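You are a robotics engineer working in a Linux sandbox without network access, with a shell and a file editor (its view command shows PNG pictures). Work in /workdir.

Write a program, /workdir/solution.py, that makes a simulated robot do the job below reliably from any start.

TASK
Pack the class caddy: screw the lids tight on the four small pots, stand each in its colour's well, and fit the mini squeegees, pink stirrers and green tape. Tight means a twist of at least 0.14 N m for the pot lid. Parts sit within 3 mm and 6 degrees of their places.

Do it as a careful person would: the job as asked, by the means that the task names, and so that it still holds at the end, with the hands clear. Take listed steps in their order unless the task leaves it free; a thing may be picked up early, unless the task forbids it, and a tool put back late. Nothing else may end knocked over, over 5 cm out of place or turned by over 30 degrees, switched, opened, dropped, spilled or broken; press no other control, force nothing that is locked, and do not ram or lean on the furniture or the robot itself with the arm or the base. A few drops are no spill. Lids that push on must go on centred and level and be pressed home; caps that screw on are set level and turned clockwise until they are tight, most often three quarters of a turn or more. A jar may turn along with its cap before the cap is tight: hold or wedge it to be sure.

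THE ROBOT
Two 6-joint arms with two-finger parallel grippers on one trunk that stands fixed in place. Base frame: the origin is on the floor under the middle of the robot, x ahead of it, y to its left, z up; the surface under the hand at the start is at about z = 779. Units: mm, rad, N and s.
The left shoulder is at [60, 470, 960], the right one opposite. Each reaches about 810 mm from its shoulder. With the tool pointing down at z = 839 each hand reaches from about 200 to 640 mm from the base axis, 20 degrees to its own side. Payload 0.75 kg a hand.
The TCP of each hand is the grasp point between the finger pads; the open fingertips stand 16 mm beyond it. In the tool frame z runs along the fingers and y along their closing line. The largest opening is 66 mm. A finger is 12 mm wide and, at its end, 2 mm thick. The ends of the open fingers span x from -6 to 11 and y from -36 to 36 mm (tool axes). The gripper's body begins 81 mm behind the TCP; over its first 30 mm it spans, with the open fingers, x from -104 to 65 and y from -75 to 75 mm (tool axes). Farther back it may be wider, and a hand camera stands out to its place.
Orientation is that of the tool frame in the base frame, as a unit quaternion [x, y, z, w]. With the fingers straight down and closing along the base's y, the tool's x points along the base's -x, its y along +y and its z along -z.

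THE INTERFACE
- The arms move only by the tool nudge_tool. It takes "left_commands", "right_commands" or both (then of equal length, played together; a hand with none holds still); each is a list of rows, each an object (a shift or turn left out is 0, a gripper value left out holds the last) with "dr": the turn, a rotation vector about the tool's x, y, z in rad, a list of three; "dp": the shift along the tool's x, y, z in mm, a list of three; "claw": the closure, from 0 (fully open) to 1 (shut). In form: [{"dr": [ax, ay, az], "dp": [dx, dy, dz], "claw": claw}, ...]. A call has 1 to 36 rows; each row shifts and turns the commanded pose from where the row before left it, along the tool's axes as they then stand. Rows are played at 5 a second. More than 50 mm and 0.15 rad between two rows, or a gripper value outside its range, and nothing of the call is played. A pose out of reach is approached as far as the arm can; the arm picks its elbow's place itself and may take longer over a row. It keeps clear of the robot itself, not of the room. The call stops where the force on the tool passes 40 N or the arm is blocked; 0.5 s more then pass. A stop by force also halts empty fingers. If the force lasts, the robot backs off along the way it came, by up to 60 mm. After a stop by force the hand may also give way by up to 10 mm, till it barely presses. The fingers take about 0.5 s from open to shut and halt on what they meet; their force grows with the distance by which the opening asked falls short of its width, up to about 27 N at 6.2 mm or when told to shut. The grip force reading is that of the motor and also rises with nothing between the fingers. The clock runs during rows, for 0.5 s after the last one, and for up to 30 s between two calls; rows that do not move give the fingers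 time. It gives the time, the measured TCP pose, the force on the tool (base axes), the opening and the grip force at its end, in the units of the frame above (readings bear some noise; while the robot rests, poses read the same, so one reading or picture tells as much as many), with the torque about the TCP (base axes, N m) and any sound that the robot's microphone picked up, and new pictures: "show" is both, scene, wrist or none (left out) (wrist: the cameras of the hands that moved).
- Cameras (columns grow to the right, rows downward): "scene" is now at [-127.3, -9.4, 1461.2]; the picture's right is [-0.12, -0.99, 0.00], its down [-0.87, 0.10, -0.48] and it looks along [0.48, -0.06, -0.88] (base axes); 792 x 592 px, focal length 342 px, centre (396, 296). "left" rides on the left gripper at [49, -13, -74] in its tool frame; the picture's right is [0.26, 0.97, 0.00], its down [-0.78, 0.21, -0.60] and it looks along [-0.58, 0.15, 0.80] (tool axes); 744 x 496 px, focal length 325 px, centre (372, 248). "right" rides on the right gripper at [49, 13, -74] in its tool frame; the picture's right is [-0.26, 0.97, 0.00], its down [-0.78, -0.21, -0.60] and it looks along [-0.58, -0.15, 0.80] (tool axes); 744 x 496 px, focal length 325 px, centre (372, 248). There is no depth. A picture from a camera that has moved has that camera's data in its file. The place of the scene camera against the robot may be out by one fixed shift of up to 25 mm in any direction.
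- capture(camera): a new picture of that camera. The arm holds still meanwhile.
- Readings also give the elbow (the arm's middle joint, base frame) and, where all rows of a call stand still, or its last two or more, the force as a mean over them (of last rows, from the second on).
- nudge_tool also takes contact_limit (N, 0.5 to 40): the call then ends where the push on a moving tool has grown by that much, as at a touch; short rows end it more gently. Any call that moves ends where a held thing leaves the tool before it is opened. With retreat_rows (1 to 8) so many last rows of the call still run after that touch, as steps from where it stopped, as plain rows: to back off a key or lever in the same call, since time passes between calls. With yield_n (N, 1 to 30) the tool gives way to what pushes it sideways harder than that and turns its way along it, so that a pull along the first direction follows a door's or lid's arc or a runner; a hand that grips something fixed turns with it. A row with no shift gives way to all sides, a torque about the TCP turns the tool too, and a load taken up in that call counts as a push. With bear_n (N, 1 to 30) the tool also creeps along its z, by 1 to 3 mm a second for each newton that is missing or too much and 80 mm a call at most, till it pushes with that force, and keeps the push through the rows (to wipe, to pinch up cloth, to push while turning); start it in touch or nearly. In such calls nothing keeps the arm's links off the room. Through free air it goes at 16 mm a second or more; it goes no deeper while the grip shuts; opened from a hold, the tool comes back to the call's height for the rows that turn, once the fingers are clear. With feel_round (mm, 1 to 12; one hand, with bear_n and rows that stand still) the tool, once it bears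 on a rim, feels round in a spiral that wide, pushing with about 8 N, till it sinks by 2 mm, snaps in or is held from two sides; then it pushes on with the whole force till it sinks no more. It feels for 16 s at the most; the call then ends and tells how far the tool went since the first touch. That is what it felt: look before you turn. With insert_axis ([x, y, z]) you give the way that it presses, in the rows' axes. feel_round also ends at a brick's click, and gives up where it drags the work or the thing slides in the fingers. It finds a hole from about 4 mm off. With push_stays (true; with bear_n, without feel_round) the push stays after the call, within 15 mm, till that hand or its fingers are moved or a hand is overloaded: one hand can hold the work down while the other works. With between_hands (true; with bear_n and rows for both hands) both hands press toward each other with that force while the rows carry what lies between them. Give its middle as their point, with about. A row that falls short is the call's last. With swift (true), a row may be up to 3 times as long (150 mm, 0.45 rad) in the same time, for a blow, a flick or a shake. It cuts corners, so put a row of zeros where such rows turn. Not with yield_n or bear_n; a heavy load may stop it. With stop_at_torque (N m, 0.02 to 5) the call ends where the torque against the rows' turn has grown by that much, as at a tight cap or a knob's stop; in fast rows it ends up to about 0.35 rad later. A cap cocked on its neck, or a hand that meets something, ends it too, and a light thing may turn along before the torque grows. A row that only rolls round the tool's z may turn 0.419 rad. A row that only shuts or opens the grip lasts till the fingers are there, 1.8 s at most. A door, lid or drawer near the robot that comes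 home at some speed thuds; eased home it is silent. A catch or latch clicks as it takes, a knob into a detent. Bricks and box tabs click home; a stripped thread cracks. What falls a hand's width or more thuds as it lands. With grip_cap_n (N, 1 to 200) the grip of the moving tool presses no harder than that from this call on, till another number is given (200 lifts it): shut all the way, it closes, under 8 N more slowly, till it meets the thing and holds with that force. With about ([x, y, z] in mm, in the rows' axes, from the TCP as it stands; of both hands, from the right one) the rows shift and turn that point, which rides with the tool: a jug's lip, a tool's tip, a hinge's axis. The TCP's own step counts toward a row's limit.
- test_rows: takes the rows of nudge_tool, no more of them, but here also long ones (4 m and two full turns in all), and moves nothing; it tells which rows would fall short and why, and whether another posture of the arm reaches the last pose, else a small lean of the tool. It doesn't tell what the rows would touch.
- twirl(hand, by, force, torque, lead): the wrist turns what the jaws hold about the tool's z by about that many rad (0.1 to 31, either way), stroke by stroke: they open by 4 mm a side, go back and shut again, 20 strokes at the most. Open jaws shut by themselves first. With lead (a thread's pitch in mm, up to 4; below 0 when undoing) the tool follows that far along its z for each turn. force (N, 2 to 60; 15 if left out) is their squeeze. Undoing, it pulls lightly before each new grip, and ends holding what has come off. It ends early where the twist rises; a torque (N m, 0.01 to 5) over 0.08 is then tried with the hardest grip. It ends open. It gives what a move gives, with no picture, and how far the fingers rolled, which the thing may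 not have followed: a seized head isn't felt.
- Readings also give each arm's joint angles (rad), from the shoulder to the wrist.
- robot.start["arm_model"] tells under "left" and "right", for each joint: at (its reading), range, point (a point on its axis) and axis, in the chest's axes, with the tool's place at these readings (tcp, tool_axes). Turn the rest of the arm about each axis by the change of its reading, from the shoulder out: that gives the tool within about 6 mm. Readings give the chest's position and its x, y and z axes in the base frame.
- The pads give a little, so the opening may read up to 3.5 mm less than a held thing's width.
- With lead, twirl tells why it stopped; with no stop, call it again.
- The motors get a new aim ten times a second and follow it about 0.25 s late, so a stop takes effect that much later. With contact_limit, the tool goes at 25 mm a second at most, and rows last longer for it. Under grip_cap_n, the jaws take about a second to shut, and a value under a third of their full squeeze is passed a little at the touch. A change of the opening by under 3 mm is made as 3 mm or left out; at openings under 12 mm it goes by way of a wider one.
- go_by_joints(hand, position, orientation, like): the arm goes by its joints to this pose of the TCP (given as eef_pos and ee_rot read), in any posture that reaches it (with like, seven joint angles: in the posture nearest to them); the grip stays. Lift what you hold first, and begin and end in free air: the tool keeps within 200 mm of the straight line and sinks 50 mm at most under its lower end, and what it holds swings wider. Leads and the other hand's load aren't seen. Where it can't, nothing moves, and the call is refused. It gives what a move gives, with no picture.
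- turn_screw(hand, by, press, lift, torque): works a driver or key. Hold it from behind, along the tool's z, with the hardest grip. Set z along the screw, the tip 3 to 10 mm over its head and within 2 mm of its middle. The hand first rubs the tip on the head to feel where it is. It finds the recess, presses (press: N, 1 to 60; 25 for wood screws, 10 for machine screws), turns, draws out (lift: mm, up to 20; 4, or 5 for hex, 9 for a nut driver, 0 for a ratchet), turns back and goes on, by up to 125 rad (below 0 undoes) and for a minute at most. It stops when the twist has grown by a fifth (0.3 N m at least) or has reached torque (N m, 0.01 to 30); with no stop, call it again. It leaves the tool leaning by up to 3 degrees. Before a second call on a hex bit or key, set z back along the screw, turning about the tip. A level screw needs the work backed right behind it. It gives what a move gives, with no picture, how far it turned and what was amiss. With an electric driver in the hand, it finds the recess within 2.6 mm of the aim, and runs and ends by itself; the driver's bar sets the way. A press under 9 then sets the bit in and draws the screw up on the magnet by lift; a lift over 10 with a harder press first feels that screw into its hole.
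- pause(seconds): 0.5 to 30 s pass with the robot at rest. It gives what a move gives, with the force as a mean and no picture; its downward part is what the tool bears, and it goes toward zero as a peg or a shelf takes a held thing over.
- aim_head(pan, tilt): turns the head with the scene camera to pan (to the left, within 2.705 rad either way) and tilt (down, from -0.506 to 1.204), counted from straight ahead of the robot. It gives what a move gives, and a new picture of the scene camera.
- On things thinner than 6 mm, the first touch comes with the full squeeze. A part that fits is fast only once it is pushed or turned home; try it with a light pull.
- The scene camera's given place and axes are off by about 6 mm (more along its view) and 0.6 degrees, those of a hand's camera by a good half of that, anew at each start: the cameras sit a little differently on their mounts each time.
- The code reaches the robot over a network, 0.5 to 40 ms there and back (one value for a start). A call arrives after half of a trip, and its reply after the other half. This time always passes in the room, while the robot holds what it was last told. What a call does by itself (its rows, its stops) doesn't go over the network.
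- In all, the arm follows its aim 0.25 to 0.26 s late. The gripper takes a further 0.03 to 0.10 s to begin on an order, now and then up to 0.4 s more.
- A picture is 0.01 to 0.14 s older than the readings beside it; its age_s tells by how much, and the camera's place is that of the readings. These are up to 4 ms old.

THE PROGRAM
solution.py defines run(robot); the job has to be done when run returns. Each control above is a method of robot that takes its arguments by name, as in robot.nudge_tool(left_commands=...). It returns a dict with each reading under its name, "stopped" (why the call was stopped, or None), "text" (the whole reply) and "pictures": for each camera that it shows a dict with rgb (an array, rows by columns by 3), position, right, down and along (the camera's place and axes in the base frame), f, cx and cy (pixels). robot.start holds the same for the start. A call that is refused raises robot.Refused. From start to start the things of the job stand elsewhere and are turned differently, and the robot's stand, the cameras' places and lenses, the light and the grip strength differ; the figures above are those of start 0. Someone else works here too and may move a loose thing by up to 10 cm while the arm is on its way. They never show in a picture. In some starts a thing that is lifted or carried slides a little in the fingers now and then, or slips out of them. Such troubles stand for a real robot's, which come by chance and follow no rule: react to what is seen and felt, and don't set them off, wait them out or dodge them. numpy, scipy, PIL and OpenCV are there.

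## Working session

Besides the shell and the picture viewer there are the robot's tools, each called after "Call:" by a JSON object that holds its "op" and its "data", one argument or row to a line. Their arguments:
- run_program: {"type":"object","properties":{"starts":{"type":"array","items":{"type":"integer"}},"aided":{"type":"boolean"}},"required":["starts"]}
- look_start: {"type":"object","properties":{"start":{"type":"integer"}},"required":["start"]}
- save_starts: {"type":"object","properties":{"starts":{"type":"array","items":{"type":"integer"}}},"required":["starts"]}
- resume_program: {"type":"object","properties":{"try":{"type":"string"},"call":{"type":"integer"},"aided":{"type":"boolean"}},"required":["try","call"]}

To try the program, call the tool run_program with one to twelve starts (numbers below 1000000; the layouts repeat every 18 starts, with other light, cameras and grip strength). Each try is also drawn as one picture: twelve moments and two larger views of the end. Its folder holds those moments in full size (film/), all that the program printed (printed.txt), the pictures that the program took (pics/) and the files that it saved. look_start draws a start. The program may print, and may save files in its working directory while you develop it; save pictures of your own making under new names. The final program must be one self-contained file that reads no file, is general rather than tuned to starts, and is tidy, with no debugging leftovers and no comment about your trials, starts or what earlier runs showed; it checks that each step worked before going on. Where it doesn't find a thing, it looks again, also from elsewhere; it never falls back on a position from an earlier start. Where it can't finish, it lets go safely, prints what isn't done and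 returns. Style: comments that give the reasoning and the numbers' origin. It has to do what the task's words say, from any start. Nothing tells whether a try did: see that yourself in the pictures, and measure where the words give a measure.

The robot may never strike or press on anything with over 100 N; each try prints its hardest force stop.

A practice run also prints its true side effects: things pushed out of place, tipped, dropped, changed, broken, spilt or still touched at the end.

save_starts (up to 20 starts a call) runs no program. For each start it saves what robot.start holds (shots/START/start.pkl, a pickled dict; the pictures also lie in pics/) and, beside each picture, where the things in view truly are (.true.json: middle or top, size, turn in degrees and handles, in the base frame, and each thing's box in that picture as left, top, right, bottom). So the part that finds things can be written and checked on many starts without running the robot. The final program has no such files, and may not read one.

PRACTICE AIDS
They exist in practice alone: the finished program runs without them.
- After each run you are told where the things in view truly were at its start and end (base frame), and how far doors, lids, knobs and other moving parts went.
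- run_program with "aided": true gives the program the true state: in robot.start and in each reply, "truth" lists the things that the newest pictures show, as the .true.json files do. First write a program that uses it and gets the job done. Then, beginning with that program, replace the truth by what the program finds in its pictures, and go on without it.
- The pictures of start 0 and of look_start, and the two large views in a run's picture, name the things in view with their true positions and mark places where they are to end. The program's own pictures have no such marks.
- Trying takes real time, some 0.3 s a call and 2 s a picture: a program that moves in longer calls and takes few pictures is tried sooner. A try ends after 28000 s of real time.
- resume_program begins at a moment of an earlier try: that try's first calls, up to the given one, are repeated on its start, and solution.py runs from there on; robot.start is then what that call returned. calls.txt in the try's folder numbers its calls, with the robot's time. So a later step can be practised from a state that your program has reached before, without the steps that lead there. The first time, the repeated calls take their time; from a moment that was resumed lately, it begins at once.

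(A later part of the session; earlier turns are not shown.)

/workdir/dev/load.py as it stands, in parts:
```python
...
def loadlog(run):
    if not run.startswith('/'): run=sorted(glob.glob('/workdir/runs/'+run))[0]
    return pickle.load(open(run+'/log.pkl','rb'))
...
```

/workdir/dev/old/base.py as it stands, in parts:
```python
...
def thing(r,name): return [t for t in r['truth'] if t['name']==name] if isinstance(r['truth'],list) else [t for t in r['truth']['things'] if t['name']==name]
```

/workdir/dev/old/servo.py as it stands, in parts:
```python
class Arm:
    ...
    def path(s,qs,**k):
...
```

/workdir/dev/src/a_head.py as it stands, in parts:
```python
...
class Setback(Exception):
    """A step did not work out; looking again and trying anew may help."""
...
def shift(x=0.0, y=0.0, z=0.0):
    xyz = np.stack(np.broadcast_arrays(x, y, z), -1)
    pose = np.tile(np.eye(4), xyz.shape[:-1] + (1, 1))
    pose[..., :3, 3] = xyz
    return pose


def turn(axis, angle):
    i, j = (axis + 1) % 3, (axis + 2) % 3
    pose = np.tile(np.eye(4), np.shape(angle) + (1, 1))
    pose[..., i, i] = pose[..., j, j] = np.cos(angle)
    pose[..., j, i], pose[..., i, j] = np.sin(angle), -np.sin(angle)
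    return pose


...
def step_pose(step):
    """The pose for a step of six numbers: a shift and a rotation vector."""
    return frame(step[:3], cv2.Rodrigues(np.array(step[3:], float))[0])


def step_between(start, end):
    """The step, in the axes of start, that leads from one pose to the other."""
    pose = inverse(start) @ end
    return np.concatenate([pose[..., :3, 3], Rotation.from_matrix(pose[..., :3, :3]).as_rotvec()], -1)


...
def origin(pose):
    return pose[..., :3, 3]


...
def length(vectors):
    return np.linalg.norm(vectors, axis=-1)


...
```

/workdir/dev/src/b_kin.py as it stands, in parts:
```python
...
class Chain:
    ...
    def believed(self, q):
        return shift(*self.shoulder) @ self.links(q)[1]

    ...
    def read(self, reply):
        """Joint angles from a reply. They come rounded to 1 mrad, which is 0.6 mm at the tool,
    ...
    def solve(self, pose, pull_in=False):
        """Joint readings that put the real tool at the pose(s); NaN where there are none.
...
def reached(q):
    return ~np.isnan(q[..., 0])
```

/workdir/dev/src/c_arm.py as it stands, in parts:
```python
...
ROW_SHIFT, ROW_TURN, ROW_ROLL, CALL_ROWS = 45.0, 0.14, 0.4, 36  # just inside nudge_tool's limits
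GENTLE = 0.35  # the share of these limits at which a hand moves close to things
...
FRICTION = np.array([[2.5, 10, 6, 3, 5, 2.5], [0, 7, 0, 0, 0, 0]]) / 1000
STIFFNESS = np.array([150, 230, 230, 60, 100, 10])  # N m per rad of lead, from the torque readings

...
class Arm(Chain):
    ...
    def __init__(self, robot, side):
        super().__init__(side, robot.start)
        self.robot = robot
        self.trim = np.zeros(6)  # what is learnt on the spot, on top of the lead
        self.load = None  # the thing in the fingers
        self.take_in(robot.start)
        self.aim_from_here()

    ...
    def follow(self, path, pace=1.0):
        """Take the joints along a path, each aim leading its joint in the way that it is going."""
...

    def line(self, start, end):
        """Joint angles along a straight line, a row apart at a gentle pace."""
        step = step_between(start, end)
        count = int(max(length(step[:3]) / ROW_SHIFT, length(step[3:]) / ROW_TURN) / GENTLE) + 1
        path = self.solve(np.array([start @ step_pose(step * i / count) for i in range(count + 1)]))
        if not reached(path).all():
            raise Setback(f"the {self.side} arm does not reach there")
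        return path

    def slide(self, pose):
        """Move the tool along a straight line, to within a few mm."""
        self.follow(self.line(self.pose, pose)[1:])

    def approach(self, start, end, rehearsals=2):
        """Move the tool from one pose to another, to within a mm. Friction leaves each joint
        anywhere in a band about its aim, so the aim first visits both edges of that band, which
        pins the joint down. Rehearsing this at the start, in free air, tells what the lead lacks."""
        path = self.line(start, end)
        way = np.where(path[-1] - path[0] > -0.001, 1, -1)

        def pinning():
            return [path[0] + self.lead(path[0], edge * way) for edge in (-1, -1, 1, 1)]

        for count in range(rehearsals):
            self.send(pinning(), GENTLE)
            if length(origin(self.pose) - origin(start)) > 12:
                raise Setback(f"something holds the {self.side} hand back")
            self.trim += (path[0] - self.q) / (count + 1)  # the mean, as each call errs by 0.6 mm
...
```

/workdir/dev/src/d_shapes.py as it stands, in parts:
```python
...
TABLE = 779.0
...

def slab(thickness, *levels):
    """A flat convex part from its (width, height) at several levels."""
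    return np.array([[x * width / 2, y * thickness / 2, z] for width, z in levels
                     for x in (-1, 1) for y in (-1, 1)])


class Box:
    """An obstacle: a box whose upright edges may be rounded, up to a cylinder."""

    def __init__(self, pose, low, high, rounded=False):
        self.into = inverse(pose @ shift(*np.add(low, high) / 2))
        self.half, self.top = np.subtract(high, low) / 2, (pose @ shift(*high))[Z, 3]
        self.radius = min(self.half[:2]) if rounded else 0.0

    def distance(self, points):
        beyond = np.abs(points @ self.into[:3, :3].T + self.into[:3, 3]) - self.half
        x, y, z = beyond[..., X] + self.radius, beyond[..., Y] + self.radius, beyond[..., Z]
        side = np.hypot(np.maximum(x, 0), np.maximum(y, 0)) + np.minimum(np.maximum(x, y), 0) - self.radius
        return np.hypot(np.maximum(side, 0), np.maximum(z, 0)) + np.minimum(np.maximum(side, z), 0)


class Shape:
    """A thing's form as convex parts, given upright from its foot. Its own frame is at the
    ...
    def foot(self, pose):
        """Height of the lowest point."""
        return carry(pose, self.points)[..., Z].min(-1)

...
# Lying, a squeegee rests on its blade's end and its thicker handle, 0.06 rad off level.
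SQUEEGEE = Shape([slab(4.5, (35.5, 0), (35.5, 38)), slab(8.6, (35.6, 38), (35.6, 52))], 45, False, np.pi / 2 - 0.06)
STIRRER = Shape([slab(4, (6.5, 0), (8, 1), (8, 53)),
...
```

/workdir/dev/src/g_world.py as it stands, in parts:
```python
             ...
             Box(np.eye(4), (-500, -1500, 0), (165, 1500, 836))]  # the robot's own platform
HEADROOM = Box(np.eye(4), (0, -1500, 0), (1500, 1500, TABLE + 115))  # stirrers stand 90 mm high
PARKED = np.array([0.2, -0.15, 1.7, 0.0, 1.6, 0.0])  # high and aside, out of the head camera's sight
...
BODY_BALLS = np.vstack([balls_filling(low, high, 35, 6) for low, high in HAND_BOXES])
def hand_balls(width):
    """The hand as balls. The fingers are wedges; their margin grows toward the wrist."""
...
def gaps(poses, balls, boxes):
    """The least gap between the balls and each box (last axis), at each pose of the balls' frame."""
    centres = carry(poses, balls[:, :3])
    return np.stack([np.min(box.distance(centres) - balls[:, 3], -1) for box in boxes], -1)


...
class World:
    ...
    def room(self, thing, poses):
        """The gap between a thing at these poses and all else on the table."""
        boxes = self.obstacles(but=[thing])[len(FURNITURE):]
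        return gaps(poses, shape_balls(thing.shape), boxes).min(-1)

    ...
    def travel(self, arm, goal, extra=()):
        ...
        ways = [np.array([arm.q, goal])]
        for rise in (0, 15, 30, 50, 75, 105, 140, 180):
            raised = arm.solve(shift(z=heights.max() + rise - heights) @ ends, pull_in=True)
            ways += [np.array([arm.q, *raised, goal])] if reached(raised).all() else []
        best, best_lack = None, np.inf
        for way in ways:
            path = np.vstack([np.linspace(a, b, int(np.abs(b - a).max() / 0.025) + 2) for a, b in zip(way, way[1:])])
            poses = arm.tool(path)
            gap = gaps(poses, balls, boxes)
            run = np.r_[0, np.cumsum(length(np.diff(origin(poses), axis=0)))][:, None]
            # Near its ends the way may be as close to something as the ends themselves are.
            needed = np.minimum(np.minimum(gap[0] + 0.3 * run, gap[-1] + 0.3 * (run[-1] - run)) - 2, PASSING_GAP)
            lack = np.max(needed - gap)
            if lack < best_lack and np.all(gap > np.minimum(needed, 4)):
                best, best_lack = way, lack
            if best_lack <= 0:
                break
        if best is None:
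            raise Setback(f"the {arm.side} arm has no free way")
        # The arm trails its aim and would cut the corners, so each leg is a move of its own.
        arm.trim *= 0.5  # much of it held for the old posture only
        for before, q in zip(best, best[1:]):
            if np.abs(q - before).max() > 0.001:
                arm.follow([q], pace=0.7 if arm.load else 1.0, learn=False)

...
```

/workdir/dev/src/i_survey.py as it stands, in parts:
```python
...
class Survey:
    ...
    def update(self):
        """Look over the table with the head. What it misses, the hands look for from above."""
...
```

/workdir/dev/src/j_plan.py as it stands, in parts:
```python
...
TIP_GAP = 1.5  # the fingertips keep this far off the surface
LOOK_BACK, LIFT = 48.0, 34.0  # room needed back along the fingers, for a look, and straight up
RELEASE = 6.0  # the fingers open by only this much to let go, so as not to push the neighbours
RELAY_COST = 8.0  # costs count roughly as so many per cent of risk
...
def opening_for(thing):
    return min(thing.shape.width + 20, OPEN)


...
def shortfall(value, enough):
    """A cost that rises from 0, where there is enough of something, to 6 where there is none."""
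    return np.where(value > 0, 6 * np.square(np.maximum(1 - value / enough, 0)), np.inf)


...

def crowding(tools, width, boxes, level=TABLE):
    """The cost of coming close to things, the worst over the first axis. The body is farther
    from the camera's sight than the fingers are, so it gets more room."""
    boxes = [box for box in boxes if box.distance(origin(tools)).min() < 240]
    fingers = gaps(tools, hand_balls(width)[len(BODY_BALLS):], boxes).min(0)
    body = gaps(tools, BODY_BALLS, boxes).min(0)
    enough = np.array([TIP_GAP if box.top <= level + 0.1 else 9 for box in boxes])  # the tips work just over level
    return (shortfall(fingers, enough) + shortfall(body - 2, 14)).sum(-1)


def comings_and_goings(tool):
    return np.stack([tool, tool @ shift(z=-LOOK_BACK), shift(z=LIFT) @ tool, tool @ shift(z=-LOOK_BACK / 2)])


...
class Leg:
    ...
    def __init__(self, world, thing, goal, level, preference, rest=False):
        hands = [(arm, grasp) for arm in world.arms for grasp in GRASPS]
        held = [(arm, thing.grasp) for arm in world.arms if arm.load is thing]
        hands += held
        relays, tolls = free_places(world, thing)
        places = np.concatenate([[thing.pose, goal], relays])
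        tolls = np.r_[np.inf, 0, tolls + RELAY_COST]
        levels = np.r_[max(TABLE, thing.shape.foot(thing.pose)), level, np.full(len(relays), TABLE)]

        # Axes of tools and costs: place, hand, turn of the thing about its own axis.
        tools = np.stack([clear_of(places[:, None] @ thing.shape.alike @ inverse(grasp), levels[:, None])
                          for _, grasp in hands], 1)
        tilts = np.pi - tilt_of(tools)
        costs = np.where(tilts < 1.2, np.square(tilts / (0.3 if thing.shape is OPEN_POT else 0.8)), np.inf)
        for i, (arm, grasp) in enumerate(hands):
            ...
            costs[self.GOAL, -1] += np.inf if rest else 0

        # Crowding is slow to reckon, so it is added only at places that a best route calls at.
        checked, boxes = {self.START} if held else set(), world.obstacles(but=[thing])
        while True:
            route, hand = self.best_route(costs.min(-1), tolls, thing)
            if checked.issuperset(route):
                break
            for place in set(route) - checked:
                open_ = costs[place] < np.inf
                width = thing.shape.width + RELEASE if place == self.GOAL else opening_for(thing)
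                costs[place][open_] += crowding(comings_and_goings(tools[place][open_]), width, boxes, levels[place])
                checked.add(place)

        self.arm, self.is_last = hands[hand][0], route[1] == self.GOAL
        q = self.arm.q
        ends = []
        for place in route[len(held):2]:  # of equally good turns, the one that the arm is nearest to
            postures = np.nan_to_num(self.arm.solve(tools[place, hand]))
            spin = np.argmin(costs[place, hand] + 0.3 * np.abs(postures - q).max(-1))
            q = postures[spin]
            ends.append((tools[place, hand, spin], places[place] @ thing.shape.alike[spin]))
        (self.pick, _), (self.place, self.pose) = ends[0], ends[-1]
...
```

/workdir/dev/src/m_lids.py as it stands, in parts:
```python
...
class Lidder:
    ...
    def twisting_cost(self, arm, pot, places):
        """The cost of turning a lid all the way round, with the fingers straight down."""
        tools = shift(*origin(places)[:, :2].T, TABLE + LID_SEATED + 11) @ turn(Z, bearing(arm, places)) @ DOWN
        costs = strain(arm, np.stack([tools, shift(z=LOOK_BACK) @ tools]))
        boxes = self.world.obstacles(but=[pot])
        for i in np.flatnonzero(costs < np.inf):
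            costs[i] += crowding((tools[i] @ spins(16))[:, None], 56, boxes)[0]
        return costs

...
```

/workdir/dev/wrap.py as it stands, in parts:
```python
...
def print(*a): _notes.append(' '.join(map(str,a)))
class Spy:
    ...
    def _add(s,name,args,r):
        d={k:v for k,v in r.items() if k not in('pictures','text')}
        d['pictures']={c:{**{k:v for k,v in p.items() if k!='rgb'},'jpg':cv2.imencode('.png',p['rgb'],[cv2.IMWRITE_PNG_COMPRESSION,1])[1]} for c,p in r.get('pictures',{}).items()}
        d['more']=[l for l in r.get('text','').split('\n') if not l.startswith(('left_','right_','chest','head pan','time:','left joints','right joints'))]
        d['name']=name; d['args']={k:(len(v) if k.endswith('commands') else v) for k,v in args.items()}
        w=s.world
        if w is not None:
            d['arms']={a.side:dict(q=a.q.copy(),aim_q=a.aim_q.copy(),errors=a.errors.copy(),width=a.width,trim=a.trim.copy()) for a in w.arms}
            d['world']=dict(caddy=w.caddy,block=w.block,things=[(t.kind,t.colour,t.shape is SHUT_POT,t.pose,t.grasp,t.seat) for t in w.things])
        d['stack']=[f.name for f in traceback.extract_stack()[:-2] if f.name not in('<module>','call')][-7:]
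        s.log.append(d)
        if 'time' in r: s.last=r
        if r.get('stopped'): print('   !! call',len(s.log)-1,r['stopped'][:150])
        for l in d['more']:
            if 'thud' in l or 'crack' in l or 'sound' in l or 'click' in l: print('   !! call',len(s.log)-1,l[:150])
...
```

```bash
cd /workdir; cat dev/shapefit.py | head -70; cat dev/see.py dev/trace.py dev/plan_dry.py dev/plan_world.py dev/exp/one.py; ls runs | tail -20; cat runs/025_start18/notes.txt | head -120
```

```text
exec(open('/workdir/dev/data.py').read())
def mkst(p):
    W,T,z0,z1,HW,zc,top=p
    arc=[(HW*np.cos(a),zc+(top-zc)*np.sin(a)) for a in np.radians([0,22.5,45,67.5,90])]
    return Shape([slab(T,(W,0),(W,z0+1)),slab(T,(W,z0),(HW,z1),*arc)],69,False)
def mksq(p):
    W,T,Lt,dx,dy,z0,HW,T0,r,top=p
    c=r*0.586
    P=lambda lv:np.array([[x*w/2,y*t/2,z] for w,t,z in lv for x in(-1,1) for y in(-1,1)])
    return Shape([P(((W-2*dx,T-2*dy,0),(W,T,Lt),(W,T,z0))),P([(HW-2*c,T0-2*c,z0),(HW,T0-2*c,z0+c),(HW-2*c,T0,z0+c),(HW,T0-2*c,top-c),(HW-2*c,T0,top-c),(HW-2*c,T0-2*c,top)])],45,False)
def common_offset(L):
    return np.mean([origin(L[i+1]['world']['caddy'])-origin(true_caddy(r['truth'])) for i,r in enumerate(L[:-1]) if r['name']=='aim_head' and i>60 and L[i+1]['world']['caddy'] is not None],0)
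def gather(runs,kind,shape):
    obs=[];nm,up={'stirrer':('paddle',26.5),'squeegee':('mini sq',19)}[kind]
    for run in runs:
        L=loadlog(run);off=common_offset(L);print(run,off)
        for i,r in enumerate(L):
            if not r['pictures'] or 'scene' in r['pictures'] or i<300: continue
            T=[t for t in r['truth'] if nm in t['name']]
            if not T: continue
            a,v=view_at(L,i)
            for t in T:
                c=t['centre']+off;pc=carry(inverse(v.camera),c[None])[0]
                if pc[2]>170 or not v.shows(v.project(c[None]))[0]: continue
                floor=0
                if t['foot_top_z'][0]<801 and t['tilt']<20: floor=809.5 if t['foot_top_z'][0]<784.5 else 802.5
                th=Thing(kind,shape);fits=[]
                for s in (1,-1):
                    g=shift(*c)@turn(Z,np.radians(t['yaw']))@turn(X,s*np.radians(t['tilt']))@shift(z=up)
                    f=fit_thing(v,th,g,SP,floor=floor);fits.append((f.support-0.02*length(step_between(g,f.pose)[:3]),f,g))
                _,f,g=max(fits,key=lambda x:x[0])
                if f.support>0.6 and f.count>60: obs.append(dict(v=v,g=g,pose=f.pose,floor=floor,tag=(run[-2:],i,t['tilt']),held=a.width<shape.width+1 and length(origin(a.pose)-c)<45,a=a,im=np.dstack([v.colour,cv2.GaussianBlur(v.likeness(kind),(0,0),1.5)])))
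    return obs
SP=[1,1,1,0.01,0.015,0.015]
def cost(obs,kind,shape,keep=False):
    th=Thing(kind,shape);tot=0
    for o in obs:
        f=fit_thing(o['v'],th,o['g'],SP,o['pose'],o['floor'],spans=(2,2))
        if keep: o['pose']=f.pose
        ms=[]
        for part in outline(o['v'],th,f.pose[None],96,o['floor']):
            pts,px,n,sh=(c[0] for c in part)
            e,s=strongest_step(o['im'],px,n,3,lambda st:length(st[...,:3])*np.sqrt(np.clip(4*st[...,3],0,1)))
            ms.append(np.where(s>3,np.sum((px-e)*n,-1),3)[sh])
        tot+=np.mean(np.log1p((np.concatenate(ms)/0.5)**2))+0.03*np.sum((step_between(o['g'],f.pose)/SP)**2)
    return tot/len(obs)
def report(obs,kind,shape):
    R=[]
    for o in obs:
        if not o['held'] or o['floor']: continue
        f=fit_thing(o['v'],Thing(kind,shape),o['g'],[3,3,3,0.06,0.012,0.012],o['pose'],o['floor']);foot=np.array([[0,0,-shape.grip_height]])
        sg=np.sign(o['g'][:3,1]@(origin(o['g'])-origin(o['v'].camera)))
        R.append([*(carry(inverse(o['g'])@f.pose,foot)-foot)[0]*[sg,sg,1],np.degrees(step_between(o['g'],f.pose)[3])*sg,f.support,lean_of(inverse(o['a'].pose)@o['g'])])
    R=np.array(R)
    for nm,m in(('straight',R[:,5]<0.25),('leaned',R[:,5]>=0.25)):
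        if m.any(): print('  ',nm,m.sum(),'foot,lean,support mean',R[m].mean(0)[:5],'sd',R[m].std(0)[:5])
if __name__=='__main__':
    kind=sys.argv[1];mk_,p={'stirrer':(mkst,[8,4,52,60,16,77,85.]),'squeegee':(mksq,[36.0,4.5,4,1,1,38,35.2,8.6,1.5,52])}[kind];p=np.array(p)
    obs=gather(sys.argv[2:],kind,mk_(p));print(len(obs));report(obs,kind,{'stirrer':STIRRER,'squeegee':SQUEEGEE}[kind]);report(obs,kind,mk_(p))
    best=cost(obs,kind,mk_(p),True)
    for step in (0.4,0.2,0.2,0.1,0.1):
        for k in range(len(p)):
            for s in (1,-1):
                ok=False
                while True:
                    q=p.copy();q[k]+=s*step;c=cost(obs,kind,mk_(q))
                    if c<best-1e-4: p,best,ok=q,c,True
                    else: break
                if ok: break
        best=cost(obs,kind,mk_(p),True);print(step,p,best,flush=True)
# usage: see.py run idx,idx|a-b [scale] [crop]
exec(open('/workdir/dev/data.py').read())
SH={'lid':LID,'tape':TAPE,'squeegee':SQUEEGEE,'stirrer':STIRRER}
def things_of(r):
    out=[]
    for k,c,shut,pose,grasp,seat in r['world']['things']:
        t=Thing(k,SH.get(k) or (SHUT_POT if shut else OPEN_POT),c);t.pose,t.grasp,t.seat=pose,grasp,seat
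        if shut: t.tones=[c,'lid']
        out.append(t)
    return out
def see(L,idx,sc=1,crop=None,cols=4):
    T=[]
    for i in idx:
        r=L[i];nxt=next((x for x in L[i+1:] if 'world' in x),r)
        if 'scene' in r['pictures']:
            img=pic(r,'scene')['rgb'][150:400,200:600];img=cv2.resize(img,(744,465),interpolation=cv2.INTER_CUBIC)
        else:
            a,v=view_at(L,i);img=v.rgb.copy()
            for t in things_of(nxt):
                if t.grasp is not None:
                    if abs(a.width-t.shape.width)<5: draw(img,v,t,a.pose@t.grasp)
                elif t.pose is not None and carry(inverse(v.camera)@t.pose,np.zeros((1,3)))[0,2]>40: draw(img,v,t,t.pose,t.floor(),(0,255,255))
            if nxt['world']['caddy'] is not None:
                px=v.project(MARKS,nxt['world']['caddy'])
                for p in px[v.shows(px)]: cv2.circle(img,(int(round(p[0])),int(round(p[1]))),0,(255,0,255),-1)
            if crop: img=img[crop[1]:crop[3],crop[0]:crop[2]].copy()
        cv2.putText(img,'%d %s'%(i,'.'.join(r['stack'][-3:-1])),(3,14),0,0.5,(255,255,255));T.append(img)
    montage(T,cols,sc=sc)
if __name__=='__main__':
    L=loadlog(sys.argv[1]);idx=[]
    for s in sys.argv[2].split(','):
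        a,b=(s.split('-')*2)[:2];idx+=[i for i in range(int(a),min(int(b)+1,len(L))) if L[i]['pictures']]
    sc=float(sys.argv[3]) if len(sys.argv)>3 else 0.6
    crop=eval(sys.argv[4]) if len(sys.argv)>4 else None
    w=(crop[2]-crop[0] if crop else 744)*sc
    see(L,idx,sc,crop,max(1,min(len(idx),int(1850//w))))
# trace.py run a b : calibrated tool pose, aim lead, force
exec(open('/workdir/dev/load.py').read())
L=loadlog(sys.argv[1])
for i in range(int(sys.argv[2]),int(sys.argv[3])+1):
    r=L[i];sides=[k[:-9] for k in r['args'] if k.endswith('commands')]
    if not sides: print(i,r['name'],'.'.join(r['stack'][-3:]));continue
    s=sides[0];a=arm_at(L,i,s);n=L[min(i+1,len(L)-1)]['arms'][s];aq=r['arms'][s]['aim_q']
    print(i,s[0],'.'.join(r['stack'][-5:-2])[-24:],r['args'][s+'_commands'],origin(a.pose).round(1),'lead',((aq-a.q)*1000).round().astype(int),'F',np.array(r[s+'_force']).round().astype(int),'w',a.width)
__name__='x'
exec(open('/workdir/dev/plan_world.py').read())
def seat_of(t,w,i=0):
    if t.kind=='pot': return shift(*WELLS[t.colour],33-HOLE_DEPTH)
    if t.kind=='tape': return shift(*PEG,7.5)
    return shift(*SLOTS[t.kind][i],t.shape.grip_height-HOLE_DEPTH)
class FH(Hands):
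    def pick(s,arm,thing,tool):
        arm.q=arm.solve(tool);thing.grasp=inverse(tool)@thing.pose
        g=thing.grasp;lean=lean_of(g);thing.grasp=shift(g[0,3],0,g[2,3])@turn(Y,lean)@UPRIGHT;arm.load=thing;arm.width=thing.shape.width-1.2;thing.slot=None;s.txt+=' %s%+.0f'%(arm.side[0].upper(),lean*57.3)
    def put_down(s,arm,pose):
        t=arm.load;t.pose=pose;t.grasp=arm.load=None;s.txt+='>(%.0f,%.0f)'%tuple(origin(pose)[:2])
for n in map(int,sys.argv[1:]):
    w=world_for(n);h=FH(w,None);h.txt='';Ld=Lidder(h);t0=time.time()
    for pot in w.pots:
      try:
        h.txt+=' |'+pot.colour[0]
        arm=Ld.prepare(pot);lg=lambda o,g:0.0 if o is arm and abs(lean_of(g))<0.1 else np.inf
        lid=Ld.easiest_lid(pot,lg);h.txt+=' lid';leg=h.bring(lid,over(pot,LID_SET),TABLE,lg);w.lids.remove(lid)
        pot.shape=SHUT_POT;arm.load,pot.grasp=pot,lid.grasp;arm.q=arm.solve(leg.place)
        pl,hold=Ld.meeting(arm,pot);h.txt+=' m%d,%d,%d'%tuple(origin(pl)-[0,0,812]);pot.pose=pl
        leg=Leg(w,pot,w.caddy@seat_of(pot,w),801,any_grip,rest=True);h.put_down(arm,leg.pose)
      except Setback as e: h.txt+=' FAIL '+str(e)
    h.txt+='\n   '
    for t,i in [(p,0) for p in w.pots]+[(w.squeegees[0],0),(w.squeegees[1],1),(w.stirrers[0],0),(w.stirrers[1],1),(w.tape,0)]:
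      h.txt+=' |'+t.name[:3]
      try:
        seat=seat_of(t,w,i);leg=h.bring(t,w.caddy@seat,801,any_grip if t.shape.is_round else tip_in_sight);h.txt+=' c%.0f'%leg.cost
        t.pose=leg.pose;t.seat=seat;t.grasp=leg.arm.load=None
      except Setback as e:
        h.txt+=' FAIL '+str(e)
        for a in w.arms: a.load=None
    print(n,h.txt,'%.0fs'%(time.time()-t0),flush=True)
exec(open('/workdir/dev/data.py').read())
def world_for(n):
    st=pickle.load(open('/workdir/shots/%d/start.pkl'%n,'rb'))
    TR={}
    for f in glob.glob('/workdir/shots/%d/pics/*.true.json'%n):
        d=json.load(open(f));d=d if isinstance(d,list) else d.get('things',d)
        for t in d: TR[t['name'],tuple(t['centre'])]=t
    TR=list(TR.values());T=true_things(TR)
    w=World([Arm(FakeRobot(st),s) for s in('left','right')]);w.set_caddy(true_caddy(TR))
    for t in w.things:
        x=next((x for x in T if x[0]==t.tones[0]),None)
        if x: T=[y for y in T if y is not x];t.pose=x[2]
    b=[t for t in TR if 'block' in t['name']][0];w.block=shift(*b['centre'][:2],808)@turn(Z,np.radians(b['yaw']))
    w.area=Delaunay(np.vstack([carry(t.pose, circle(22, 0))[:, :2] for t in w.standing()]+[carry(w.caddy, MARKS)[:, :2]]))
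    return w
if __name__=='__main__':
  for n in range(18):
    w=world_for(n);print(n,len(w.standing()),end='; ')
def main(robot):
    j=Job(robot);j.survey.begin()
    for k,(name,step) in enumerate(j.steps()):
        if k in ONLY:
            say(name);j.survey.update();step()
    j.survey.update()
020_start106
020_start107
020_start108
020_start109
020_start110
021_start0
022_start0
023_start0
024_start0
025_start18
025_start19
025_start20
026_start18
027_start19
028_start19
029_start19
030_start104
030_start18
030_start19
030_start20cat: runs/025_start18/notes.txt: No such file or directory
```

View /workdir/start0/pics/000_scene.png

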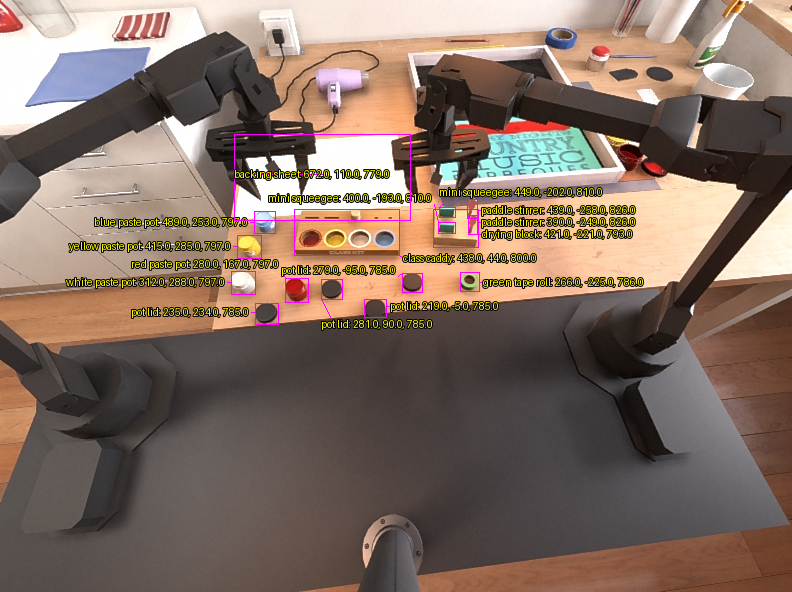

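```bash
cd /workdir; sed -n 1,140p dev/old/src_025/c_arm.py | sed -n 55,140p; cat runs/025_start18/printed.txt | cut -c1-230 | head -130
```

```text
        for aim_q in aims:
            only_roll = np.abs(aim_q - self.aim_q)[:ROLL].max() < 1e-9
            limits = pace * np.array([ROW_SHIFT, ROW_ROLL if only_roll else ROW_TURN])
            for count in itertools.count(1):
                poses = self.believed(np.linspace(self.aim_q, aim_q, count + 1))
                if np.all(length(step_between(poses[:-1], poses[1:]).reshape(-1, 2, 3)) <= limits):
                    break
            for pose in poses[1:]:
                # The robot rounds each row; doing so here keeps both counts of the aim the same.
                step = step_between(self.aim, pose)
                rows.append({"dp": step[:3].round(1).tolist(), "dr": step[3:].round(4).tolist()})
                self.aim = self.aim @ step_pose(rows[-1]["dp"] + rows[-1]["dr"])
            self.aim_q = aim_q
        self.play(rows + [{}] * (len(rows) > 2))  # after a longer move the arm needs a row to come to rest

    def follow(self, path, pace=1.0, learn=True):
        """Take the joints along a path, each aim leading its joint in the way that it is going.
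        In free air, what a joint then lacks trims its lead: by half, as half of it is chance."""
        start, at, lead = self.q, self.q, self.aim_q - self.q
        way, aims = np.zeros(6), []
        for q in path:
            moves = np.abs(q - at) > 0.0007  # half a motor's count
            way, at = np.where(moves, np.sign(q - at), way), np.where(moves, q, at)
            falling, rising = LEAD + LEAD_PER_LEAN * q[SHOULDER] + self.trim
            lead = np.where(moves, np.where(way > 0, rising, falling), lead)
            aims.append(at + lead)
        self.send(aims, pace)
        for joint in np.flatnonzero(way) if learn else ():
            if len(path) > 1 or (self.q - start)[joint] * way[joint] > -0.001:
                self.trim[int(way[joint] > 0), joint] += 0.5 * (at - self.q)[joint]
        self.trim = np.clip(self.trim, -MOST_TRIM, MOST_TRIM)

    def slide(self, pose, pace=0.4, learn=True):
        """Move the tool along a straight line."""
        start = self.pose
        step = step_between(start, pose)
        count = int(max(length(step[:3]) / (pace * ROW_SHIFT), length(step[3:]) / (pace * ROW_TURN)) * 1.1) + 1
        path = self.solve(np.array([start @ step_pose(step * (i + 1) / count) for i in range(count)]))
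        if not reached(path).all():
            raise Setback(f"the {self.side} arm does not reach there")
        self.follow(path, learn=learn)

    def settle(self, pose, within, point=(0, 0, 0), tries=6):
        """Go to a pose nearby and correct until a point of the tool is that close to its place."""
        for _ in range(tries):
            miss = step_between(pose @ shift(*point), self.pose @ shift(*point))
            if length(miss[:3]) < within and length(miss[3:]) < 0.02 * within + 0.004:
                break
            self.slide(pose)

    def holds(self, shape):
        return abs(self.width - shape.width + 1.2) < 3  # the pads give by about 1.2 mm

    def grip(self, width):
        self.play([{"claw": float(np.clip(1 - width / OPEN, 0, 1))}, {}])
[58 118] tighten a lid on the red pot
[81 147]   set [ 0.82 -1.31  1.7 ] grasp [ 0.84  0.1  11.24] -0.02
[87 162]   sank 2.7
[107 197]   twists [0.12 0.02 0.12 0.12 0.23 0.3 ] friction -0.02
[118 214] tighten a lid on the yellow pot
[140 243]   set [ 0.76 -0.46  1.66] grasp [ 0.6   0.14 11.27] -0.01
[146 258]   sank 2.2
[164 289]   twists [0.34] friction -0.00
[174 305] tighten a lid on the white pot
tighten a lid on the white pot: the fingers met something on their way to the lid
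[182 316] SETBACK ['set_lid', 'bring', 'pick']
[186 320] tighten a lid on the white pot
tighten a lid on the white pot: the fingers met something on their way to the lid
[199 334] SETBACK ['set_lid', 'bring', 'pick']
[203 337] tighten a lid on the white pot
tighten a lid on the white pot: the fingers met something on their way to the lid
[216 352] SETBACK ['set_lid', 'bring', 'pick']
[220 355] tighten a lid on the white pot
tighten a lid on the white pot: the fingers met something on their way to the lid
[233 370] SETBACK ['set_lid', 'bring', 'pick']
[237 373] tighten a lid on the white pot
tighten a lid on the white pot: the fingers met something on their way to the lid
[250 387] SETBACK ['set_lid', 'bring', 'pick']
[254 391] tighten a lid on the blue pot
tighten a lid on the blue pot: the fingers met something on their way to the lid
[267 405] SETBACK ['set_lid', 'bring', 'pick']
[271 409] tighten a lid on the blue pot
tighten a lid on the blue pot: the fingers met something on their way to the lid
[284 423] SETBACK ['set_lid', 'bring', 'pick']
[288 427] tighten a lid on the blue pot
tighten a lid on the blue pot: the fingers met something on their way to the lid
[301 441] SETBACK ['set_lid', 'bring', 'pick']
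[305 445] tighten a lid on the blue pot
tighten a lid on the blue pot: the fingers met something on their way to the lid
[318 459] SETBACK ['set_lid', 'bring', 'pick']
[322 463] tighten a lid on the blue pot
tighten a lid on the blue pot: the fingers met something on their way to the lid
[335 478] SETBACK ['set_lid', 'bring', 'pick']
[339 481] stand the red pot in its well
stand the red pot in its well: the fingers met something on their way to the red pot
[352 497] SETBACK ['__init__', 'bring', 'pick']
[356 501] stand the red pot in its well
stand the red pot in its well: the fingers met something on their way to the red pot
[369 518] SETBACK ['__init__', 'bring', 'pick']
[373 522] stand the red pot in its well
stand the red pot in its well: the fingers met something on their way to the red pot
[386 539] SETBACK ['__init__', 'bring', 'pick']
[390 543] stand the red pot in its well
stand the red pot in its well: the fingers met something on their way to the red pot
[403 560] SETBACK ['__init__', 'bring', 'pick']
[407 564] stand the red pot in its well
stand the red pot in its well: the fingers met something on their way to the red pot
[420 581] SETBACK ['__init__', 'bring', 'pick']
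[424 584] stand the yellow pot in its well
stand the yellow pot in its well: the fingers met something on their way to the yellow pot
[437 600] SETBACK ['__init__', 'bring', 'pick']
[441 604] stand the yellow pot in its well
stand the yellow pot in its well: the fingers met something on their way to the yellow pot
[454 620] SETBACK ['__init__', 'bring', 'pick']
[458 624] stand the yellow pot in its well
stand the yellow pot in its well: the fingers met something on their way to the yellow pot
[471 639] SETBACK ['__init__', 'bring', 'pick']
[475 643] stand the yellow pot in its well
stand the yellow pot in its well: the fingers met something on their way to the yellow pot
[488 658] SETBACK ['__init__', 'bring', 'pick']
[492 662] stand the yellow pot in its well
stand the yellow pot in its well: the fingers met something on their way to the yellow pot
[505 678] SETBACK ['__init__', 'bring', 'pick']
[509 681] stand the white pot in its well
stand the white pot in its well: its lid is not tight
[511 685] SETBACK []
[513 687] stand the white pot in its well
stand the white pot in its well: its lid is not tight
[514 688] SETBACK []
[516 690] stand the white pot in its well
stand the white pot in its well: its lid is not tight
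[517 691] SETBACK []
[519 692] stand the white pot in its well
stand the white pot in its well: its lid is not tight
[520 693] SETBACK []
[522 695] stand the white pot in its well
stand the white pot in its well: its lid is not tight
[523 696] SETBACK []
[525 698] stand the blue pot in its well
stand the blue pot in its well: its lid is not tight
[526 699] SETBACK []
[528 701] stand the blue pot in its well
stand the blue pot in its well: its lid is not tight
[529 702] SETBACK []
[531 703] stand the blue pot in its well
stand the blue pot in its well: its lid is not tight
[532 704] SETBACK []
[534 706] stand the blue pot in its well
stand the blue pot in its well: its lid is not tight
[535 707] SETBACK []
[537 709] stand the blue pot in its well
stand the blue pot in its well: its lid is not tight
[538 710] SETBACK []
[540 712] fit squeegee 1
fit squeegee 1: the fingers met something on their way to the squeegee
[572 753] SETBACK ['__init__', 'bring', 'pick']
[576 756] fit squeegee 1
fit squeegee 1: the fingers met something on their way to the squeegee
[589 773] SETBACK ['__init__', 'bring', 'pick']
[593 776] fit squeegee 1
fit squeegee 1: the fingers met something on their way to the squeegee
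[606 793] SETBACK ['__init__', 'bring', 'pick']
[610 796] fit squeegee 1
fit squeegee 1: the fingers met something on their way to the squeegee
[623 812] SETBACK ['__init__', 'bring', 'pick']
[627 816] fit squeegee 1
fit squeegee 1: the fingers met something on their way to the squeegee
[640 832] SETBACK ['__init__', 'bring', 'pick']
[644 836] fit squeegee 2
fit squeegee 2: the fingers met something on their way to the squeegee
[657 852] SETBACK ['__init__', 'bring', 'pick']
[661 856] fit squeegee 2
fit squeegee 2: the fingers met something on their way to the squeegee
[674 872] SETBACK ['__init__', 'bring', 'pick']
[678 876] fit squeegee 2
fit squeegee 2: the fingers met something on their way to the squeegee
[691 893] SETBACK ['__init__', 'bring', 'pick']
[695 896] fit squeegee 2
fit squeegee 2: the fingers met something on their way to the squeegee
[708 913] SETBACK ['__init__', 'bring', 'pick']
[712 916] fit squeegee 2
fit squeegee 2: the fingers met something on their way to the squeegee
[725 932] SETBACK ['__init__', 'bring', 'pick']
[729 936] fit stirrer 1
[753 959]   hover [ 0.47 -0.77  1.13] down [-0.87 -1.52 -5.9 ] home [ -0.97  -4.66 -17.93] lean 0.25
```

```bash
cd /workdir; cat dev/data.py dev/load.py; cat dev/exp/keep.py | head -40; ls runs/025_start18
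```

```text
exec(open('/workdir/dev/load.py').read())
RUNS=['016_start0','017_start1','017_start2','017_start3','017_start8']+['020_start%d'%i for i in range(104,111)]
def true_things(T):
    out=[]
    for t in T:
        n=t['name']
        k=('lid',LID) if 'pot lid' in n else (n.split()[0],OPEN_POT) if 'paste pot' in n else ('squeegee',SQUEEGEE) if 'mini squeegee' in n else ('stirrer',STIRRER) if 'paddle' in n else ('tape',TAPE) if 'green tape' in n else None
        if k: out.append((k[0],k[1],shift(t['centre'][0],t['centre'][1],t['foot_top_z'][0]+k[1].grip_height)@turn(Z,np.radians(t['yaw']))))
    return out
def true_caddy(T):
    c=[t for t in T if 'caddy' in t['name']][0];return shift(*c['centre'][:2],801)@turn(Z,np.radians(c['yaw']))
def head_entry(L): return next(r for r in L if r['name']=='aim_head')
def mk(k,sh): return Thing('pot',sh,k) if k in COLOURS else Thing(k,sh)
def draw(img,view,thing,pose,floor=0,col=(0,255,0)):
    for _,px,n,sh in outline(view,thing,pose[None],96,floor):
        for p in px[0][sh[0]]: cv2.circle(img,(int(round(p[0])),int(round(p[1]))),0,col,-1)
import glob,pickle,sys,time,json,os
for _f in sorted(glob.glob('/workdir/dev/src/*.py')): exec(compile(open(_f).read(),_f,'exec'))
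np.set_printoptions(precision=2,suppress=True,linewidth=200)
def montage(T,cols,name='/tmp/ov.png',sc=1):
    T=[cv2.resize(t,None,fx=sc,fy=sc,interpolation=cv2.INTER_AREA if sc<1 else cv2.INTER_CUBIC) if sc!=1 else t for t in T]
    h,w=max(t.shape[0] for t in T),max(t.shape[1] for t in T)
    T=[cv2.copyMakeBorder(t,0,h-t.shape[0],0,w-t.shape[1],0) for t in T]
    while len(T)%cols: T.append(T[0]*0)
    cv2.imwrite(name,np.vstack([np.hstack(T[i:i+cols]) for i in range(0,len(T),cols)])[...,::-1])
def loadlog(run):
    if not run.startswith('/'): run=sorted(glob.glob('/workdir/runs/'+run))[0]
    return pickle.load(open(run+'/log.pkl','rb'))
def pic(r,c=None):
    p=dict(r['pictures'][c or next(iter(r['pictures']))]);p['rgb']=cv2.imdecode(p['jpg'],1);return p
class FakeRobot:
    def __init__(s,start): s.start=start
def arm_at(log,i,side,errors_from=-1):
    a=Arm(FakeRobot(log[0]),side);j=i
    while 'left_eef_pos' not in log[j]: j-=1
    a.take_in(log[j]);a.set_errors(log[errors_from]['arms'][side]['errors']);return a

def view_at(log,i,errors_from=-1):
    side=next(iter(log[i]['pictures']));a=arm_at(log,i,side,errors_from);a.robot.capture=lambda camera:{'pictures':{side:pic(log[i])}};return a,hand_view(a)
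import re
def main(robot):
    arms=[Arm(robot,s) for s in('left','right')];w=World(arms)
    for a in arms: w.park(a)
    a=arms[0];out=[]
    def row(p,q): 
        s=step_between(p,q);return {'dp':s[:3].tolist(),'dr':s[3:].tolist()}
    def probe(x,y,yaw,tilt=0,az=0,low=770):
        R=turn(Z,az)@turn(Y,tilt)@turn(Z,yaw-az)@DOWN
        top=shift(x,y,930)@R;bot=shift(x,y,low)@R
        r=robot.test_rows(left_commands=[row(a.aim,top),row(top,bot)])
        out.append((x,y,yaw,tilt,az,a.width,r['text']))
    for x in (170,190,210,230,250):
        for yaw in np.radians(np.arange(-180,180,30)): probe(x,232,yaw)
    for y in (0,100,320,400):
        for x in (190,230):
            for yaw in np.radians([-90,0,90]): probe(x,y,yaw)
    a.grip(0)
    for x in (190,210,230):
        for yaw in np.radians([-90,-45,0,45,90]): probe(x,232,yaw)
    pickle.dump(out,open('probe.pkl','wb'))
    # resync test
    for k in range(3):
        a.robot.nudge_tool(left_commands=[{'dp':[5,-4,6],'dr':[0.02,0,0.03]}])
        r=robot.go_by_joints(hand='left',position=origin(a.aim).tolist(),orientation=Rotation.from_matrix(a.aim[:3,:3]).as_quat().tolist(),like=r['left_joint angles'] if k else a.reply['left_joint angles'])
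        a.take_in(r);say('after go',step_between(a.aim,tool_reading(r,'left')),(a.aim_q-a.q)*1000,r['stopped'])
        a.play([{}]);say('after still',step_between(a.aim,tool_reading(a.reply,'left')),(a.aim_q-a.q)*1000)
        a.play([{'dp':[0,0,0.1]},{'dp':[0,0,-0.1]}]);say('after nudge',step_between(a.aim,tool_reading(a.reply,'left')),(a.aim_q-a.q)*1000)
calls.txt
film
film.png
log.pkl
pics
printed.txt
solution.py
```

```bash
cd /workdir; cat > /tmp/tilts.py <<'E'
exec(open('/workdir/dev/load.py').read())
for run in sorted(glob.glob('/workdir/runs/02[1-9]*')):
    if not os.path.exists(run+'/log.pkl'): continue
    L=loadlog(run);last=None
    print(run[-12:],len(L))
    for i,r in enumerate(L):
        if r['name']=='aim_head' and r.get('truth'):
            s=[(t['name'][:6],tuple(np.round(t['centre']).astype(int)),t['tilt']) for t in r['truth'] if 'mini sq' in t['name'] or 'paddle' in t['name']]
            k=[x[2] for x in s]
            if k!=last: print('  ',i,' '.join('%s z%d t%s'%(a,b[2],c) for a,b,c in s))
            last=k
    del L
E
python3 /tmp/tilts.py
```

```text
s/021_start0 1
s/022_start0 176
   3 mini s z810 t0 paddle z826 t0 mini s z810 t0 paddle z826 t0
s/023_start0 331
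   3 mini s z810 t0 paddle z826 t0 mini s z810 t0 paddle z826 t0
   214 mini s z812 t8 paddle z826 t0 mini s z810 t0 paddle z826 t0
   241 mini s z812 t8 paddle z828 t6 mini s z810 t2 paddle z826 t1
   282 mini s z812 t8 paddle z828 t6 mini s z810 t2 paddle z829 t3
   330 mini s z812 t8 paddle z828 t6 mini s z810 t2 paddle z828 t4
s/024_start0 42
/025_start18 1352
   3 mini s z810 t0 paddle z826 t0 mini s z810 t0 paddle z826 t0
   578 mini s z783 t87 paddle z827 t2 mini s z810 t0 paddle z826 t0
   788 mini s z783 t87 paddle z829 t0 mini s z810 t0 paddle z828 t0
/025_start19 866
   3 mini s z810 t0 paddle z826 t0 mini s z810 t0 paddle z826 t0
   610 mini s z812 t8 paddle z826 t0 mini s z810 t0 paddle z826 t0
   639 mini s z812 t8 paddle z826 t0 mini s z812 t8 paddle z826 t0
   667 mini s z812 t8 paddle z828 t0 mini s z812 t8 paddle z827 t1
   699 mini s z812 t8 paddle z828 t0 mini s z812 t8 paddle z1041 t4
   724 mini s z812 t8 paddle z828 t0 mini s z812 t8 paddle z1041 t3
   828 mini s z812 t8 paddle z829 t0 mini s z812 t8
/025_start20 847
   3 mini s z810 t0 paddle z826 t0 mini s z810 t0 paddle z826 t0
   546 mini s z812 t8 paddle z826 t0 mini s z810 t0 paddle z826 t0
   602 mini s z812 t8 paddle z827 t2 mini s z1042 t48 paddle z826 t0
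   662 mini s z812 t8 paddle z827 t2 mini s z812 t8 paddle z826 t0
   700 mini s z812 t8 paddle z827 t2 mini s z812 t8 paddle z829 t1
   724 mini s z812 t8 paddle z1039 t31 mini s z812 t8 paddle z829 t1
   752 mini s z812 t8 paddle z1038 t30 mini s z812 t8 paddle z829 t1
   766 mini s z812 t8 paddle z1037 t29 mini s z812 t8 paddle z829 t1
   784 mini s z812 t8 paddle z1037 t30 mini s z812 t8 paddle z829 t1
   832 mini s z812 t8 paddle z781 t90 mini s z812 t8 paddle z828 t6
/026_start18 115
/027_start19 249
/028_start19 97
/029_start19 344
```

```bash
cd /workdir; python3 - <<'E'
import re
def sub(f,a,b,n=1):
    p='dev/src/'+f;s=open(p).read();assert a in s,(f,a);s=s.replace(a,b) if n==0 else s.replace(a,b,n);open(p,'w').write(s)
def between(f,a,b,new):
    p='dev/src/'+f;s=open(p).read();i=s.index(a);j=s.index(b,i) if b else len(s);open(p,'w').write(s[:i]+new+s[j:])
open('/tmp/ed.py','w').write('''
def sub(f,a,b,n=1):
    p='/workdir/dev/src/'+f;s=open(p).read();assert a in s,(f,a);s=s.replace(a,b) if n==0 else s.replace(a,b,n);open(p,'w').write(s)
def between(f,a,b,new):
    p='/workdir/dev/src/'+f;s=open(p).read();i=s.index(a);j=s.index(b,i) if b else len(s);open(p,'w').write(s[:i]+new+s[j:])
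''')
# arm
between('c_arm.py','SAG = ','STIFFNESS','''SAG = np.array([[0, -12.7, -7.5, 0, 0, 0], [0, -14.2, 0, 0, 0, 0]]) / 1000
FRICTION = np.array([[2.4, 10.7, 8.5, 3.2, 4, 2.4], [0, 7.5, 0, 0, 0, 0]]) / 1000
''')
sub('c_arm.py','        self.trim = np.zeros(6)  # what is learnt on the spot, on top of the lead\n','')
sub('c_arm.py',' + self.trim\n','\n')
between('c_arm.py','    def line(','    def holds','''    def slide(self, pose):
        """Move the tool along a straight line. It ends about a mm astray, differently each time."""
        start = self.pose
        step = step_between(start, pose)
        count = int(max(length(step[:3]) / ROW_SHIFT, length(step[3:]) / ROW_TURN) / GENTLE) + 1
        path = self.solve(np.array([start @ step_pose(step * (i + 1) / count) for i in range(count)]))
        if not reached(path).all():
            raise Setback(f"the {self.side} arm does not reach there")
        self.follow(path)

    def settle(self, pose, within, tries=4):
        """Slide to a pose, and again while the tool is farther than this from it."""
        for _ in range(tries):
            self.slide(pose)
            if length(origin(self.pose) - origin(pose)) < within:
                break

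''')
# shapes
between('d_shapes.py','def slab(','class Box','''def slab(*levels):
    """A flat convex part from its (width, thickness, height) at several levels."""
    return np.array([[x * width / 2, y * thickness / 2, z] for width, thickness, z in levels
                     for x in (-1, 1) for y in (-1, 1)])


''')
between('d_shapes.py','SQUEEGEE = ',None,'''SQUEEGEE = Shape([slab((34, 1.2, 0), (36, 4.3, 5), (36, 4.3, 39)),
                  slab((33.4, 6.2, 39), (35.4, 6.2, 40), (33.4, 8.2, 40), (35.4, 6.2, 51), (33.4, 8.2, 51), (33.4, 6.2, 52))],
                 45, False, np.pi / 2 - 0.06)
STIRRER = Shape([slab((7.9, 3.8, 0), (7.9, 3.8, 53.2)),
                 slab(*[(width, 3.8, z) for width, z in ((7.9, 52.2), (15.6, 60.2), (15.6, 78.8), (14.4, 81.2),
                                                         (11, 83.2), (6, 84.5), (0.5, 85))])], 69, False)
''')
# world
sub('g_world.py','''        arm.trim *= 0.5  # much of it held for the old posture only\n''','')
sub('g_world.py',', learn=False','')
sub('g_world.py','HEADROOM = ','''# The robot bars its hands from here, going by where it believes them to be (found with test_rows).
BARRED = Box(np.eye(4), (-500, -1500, 0), (180, 1500, 836))
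HEADROOM = ''')
sub('g_world.py','''            gap = gaps(poses, balls, boxes)
''','''            gap = np.c_[gaps(poses, balls, boxes), gaps(arm.believed(path), hand_balls(arm.width), [BARRED])]
''')
# plan
between('j_plan.py','def crowding(','def comings','''def crowding(arm, tools, width, boxes, level=TABLE):
    """The cost of coming close to things, the worst over the first axis. The body is farther
    from the camera's sight than the fingers are, so it gets more room."""
    boxes = [box for box in boxes if box.distance(origin(tools)).min() < 240]
    fingers = gaps(tools, hand_balls(width)[len(BODY_BALLS):], boxes).min(0)
    body = gaps(tools, BODY_BALLS, boxes).min(0)
    barred = gaps(arm.believed(arm.solve(tools)), hand_balls(width), [BARRED]).min(0)
    enough = np.array([TIP_GAP if box.top <= level + 0.1 else 9 for box in boxes])  # the tips work just over level
    return (shortfall(fingers, enough) + shortfall(body - 2, 14)).sum(-1) + shortfall(barred[..., 0], 6)


''')
between('j_plan.py','            for place in set(route) - checked:','        self.arm, self.is_last','''            for place, arm in itertools.product(set(route) - checked, world.arms):
                open_ = (costs[place] < np.inf) & [[each is arm] for each, _ in hands]
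                width = thing.shape.width + RELEASE if place == self.GOAL else opening_for(thing)
                if open_.any():
                    costs[place][open_] += crowding(arm, comings_and_goings(tools[place][open_]), width, boxes, levels[place])
            checked.update(route)

''')
sub('j_plan.py','RELEASE = 6.0','RELEASE = 8.0')
sub('j_plan.py','''        places = np.concatenate([[thing.pose, goal], relays])
''','''        if held and not thing.shape.is_round:  # held too straight to be laid flat, it is let go at a slant
            slanted = relays @ turn(X, -0.55)
            relays = np.concatenate([relays, shift(z=TABLE - thing.shape.foot(slanted)) @ slanted])
            tolls = np.r_[tolls, tolls + 4 * RELAY_COST]
        places = np.concatenate([[thing.pose, goal], relays])
''')
sub('m_lids.py','crowding((tools[i]','crowding(arm, (tools[i]')
E
sed -i 's/,trim=a.trim.copy()//' dev/wrap.py; grep -n "learn=\|settle" dev/src/*.py
```

```text
dev/src/c_arm.py:100:    def settle(self, pose, within, tries=4):
dev/src/k_hands.py:89:        arm.settle(tool @ shift(z=-18), 1.5)
dev/src/k_hands.py:90:        arm.slide(tool, learn=False)
dev/src/k_hands.py:93:        arm.settle(tool, 1.0, tries=3)
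dev/src/k_hands.py:119:        arm.settle(shift(z=5) @ tool, 1.5)
dev/src/k_hands.py:120:        arm.slide(tool, learn=False)
dev/src/l_pack.py:63:        arm.settle(self.tool_at(HOVER), 0.6, origin(self.thing.grasp @ self.foot))
dev/src/l_pack.py:68:        arm.slide(self.tool_at(-4.5), learn=False)
dev/src/l_pack.py:74:            arm.follow(arm.solve(spiral), learn=False)
dev/src/l_pack.py:81:            self.arm.slide(self.tool_at(-self.depth - 2), learn=False)
dev/src/l_pack.py:106:            arm.slide(shift(z=max(HOVER - self.foot_place()[Z], 0)) @ arm.pose, learn=False)
dev/src/m_lids.py:86:                arm.settle(tool_at(LID_SET + 8), 0.8, origin(lid.grasp))
dev/src/m_lids.py:87:                arm.slide(tool_at(LID_SET - 3), learn=False)
dev/src/m_lids.py:91:                arm.slide(shift(z=6) @ arm.pose, learn=False)
dev/src/m_lids.py:173:        holder.settle(hold @ shift(z=-35), 2)
dev/src/m_lids.py:174:        holder.settle(hold, 1.5)
```

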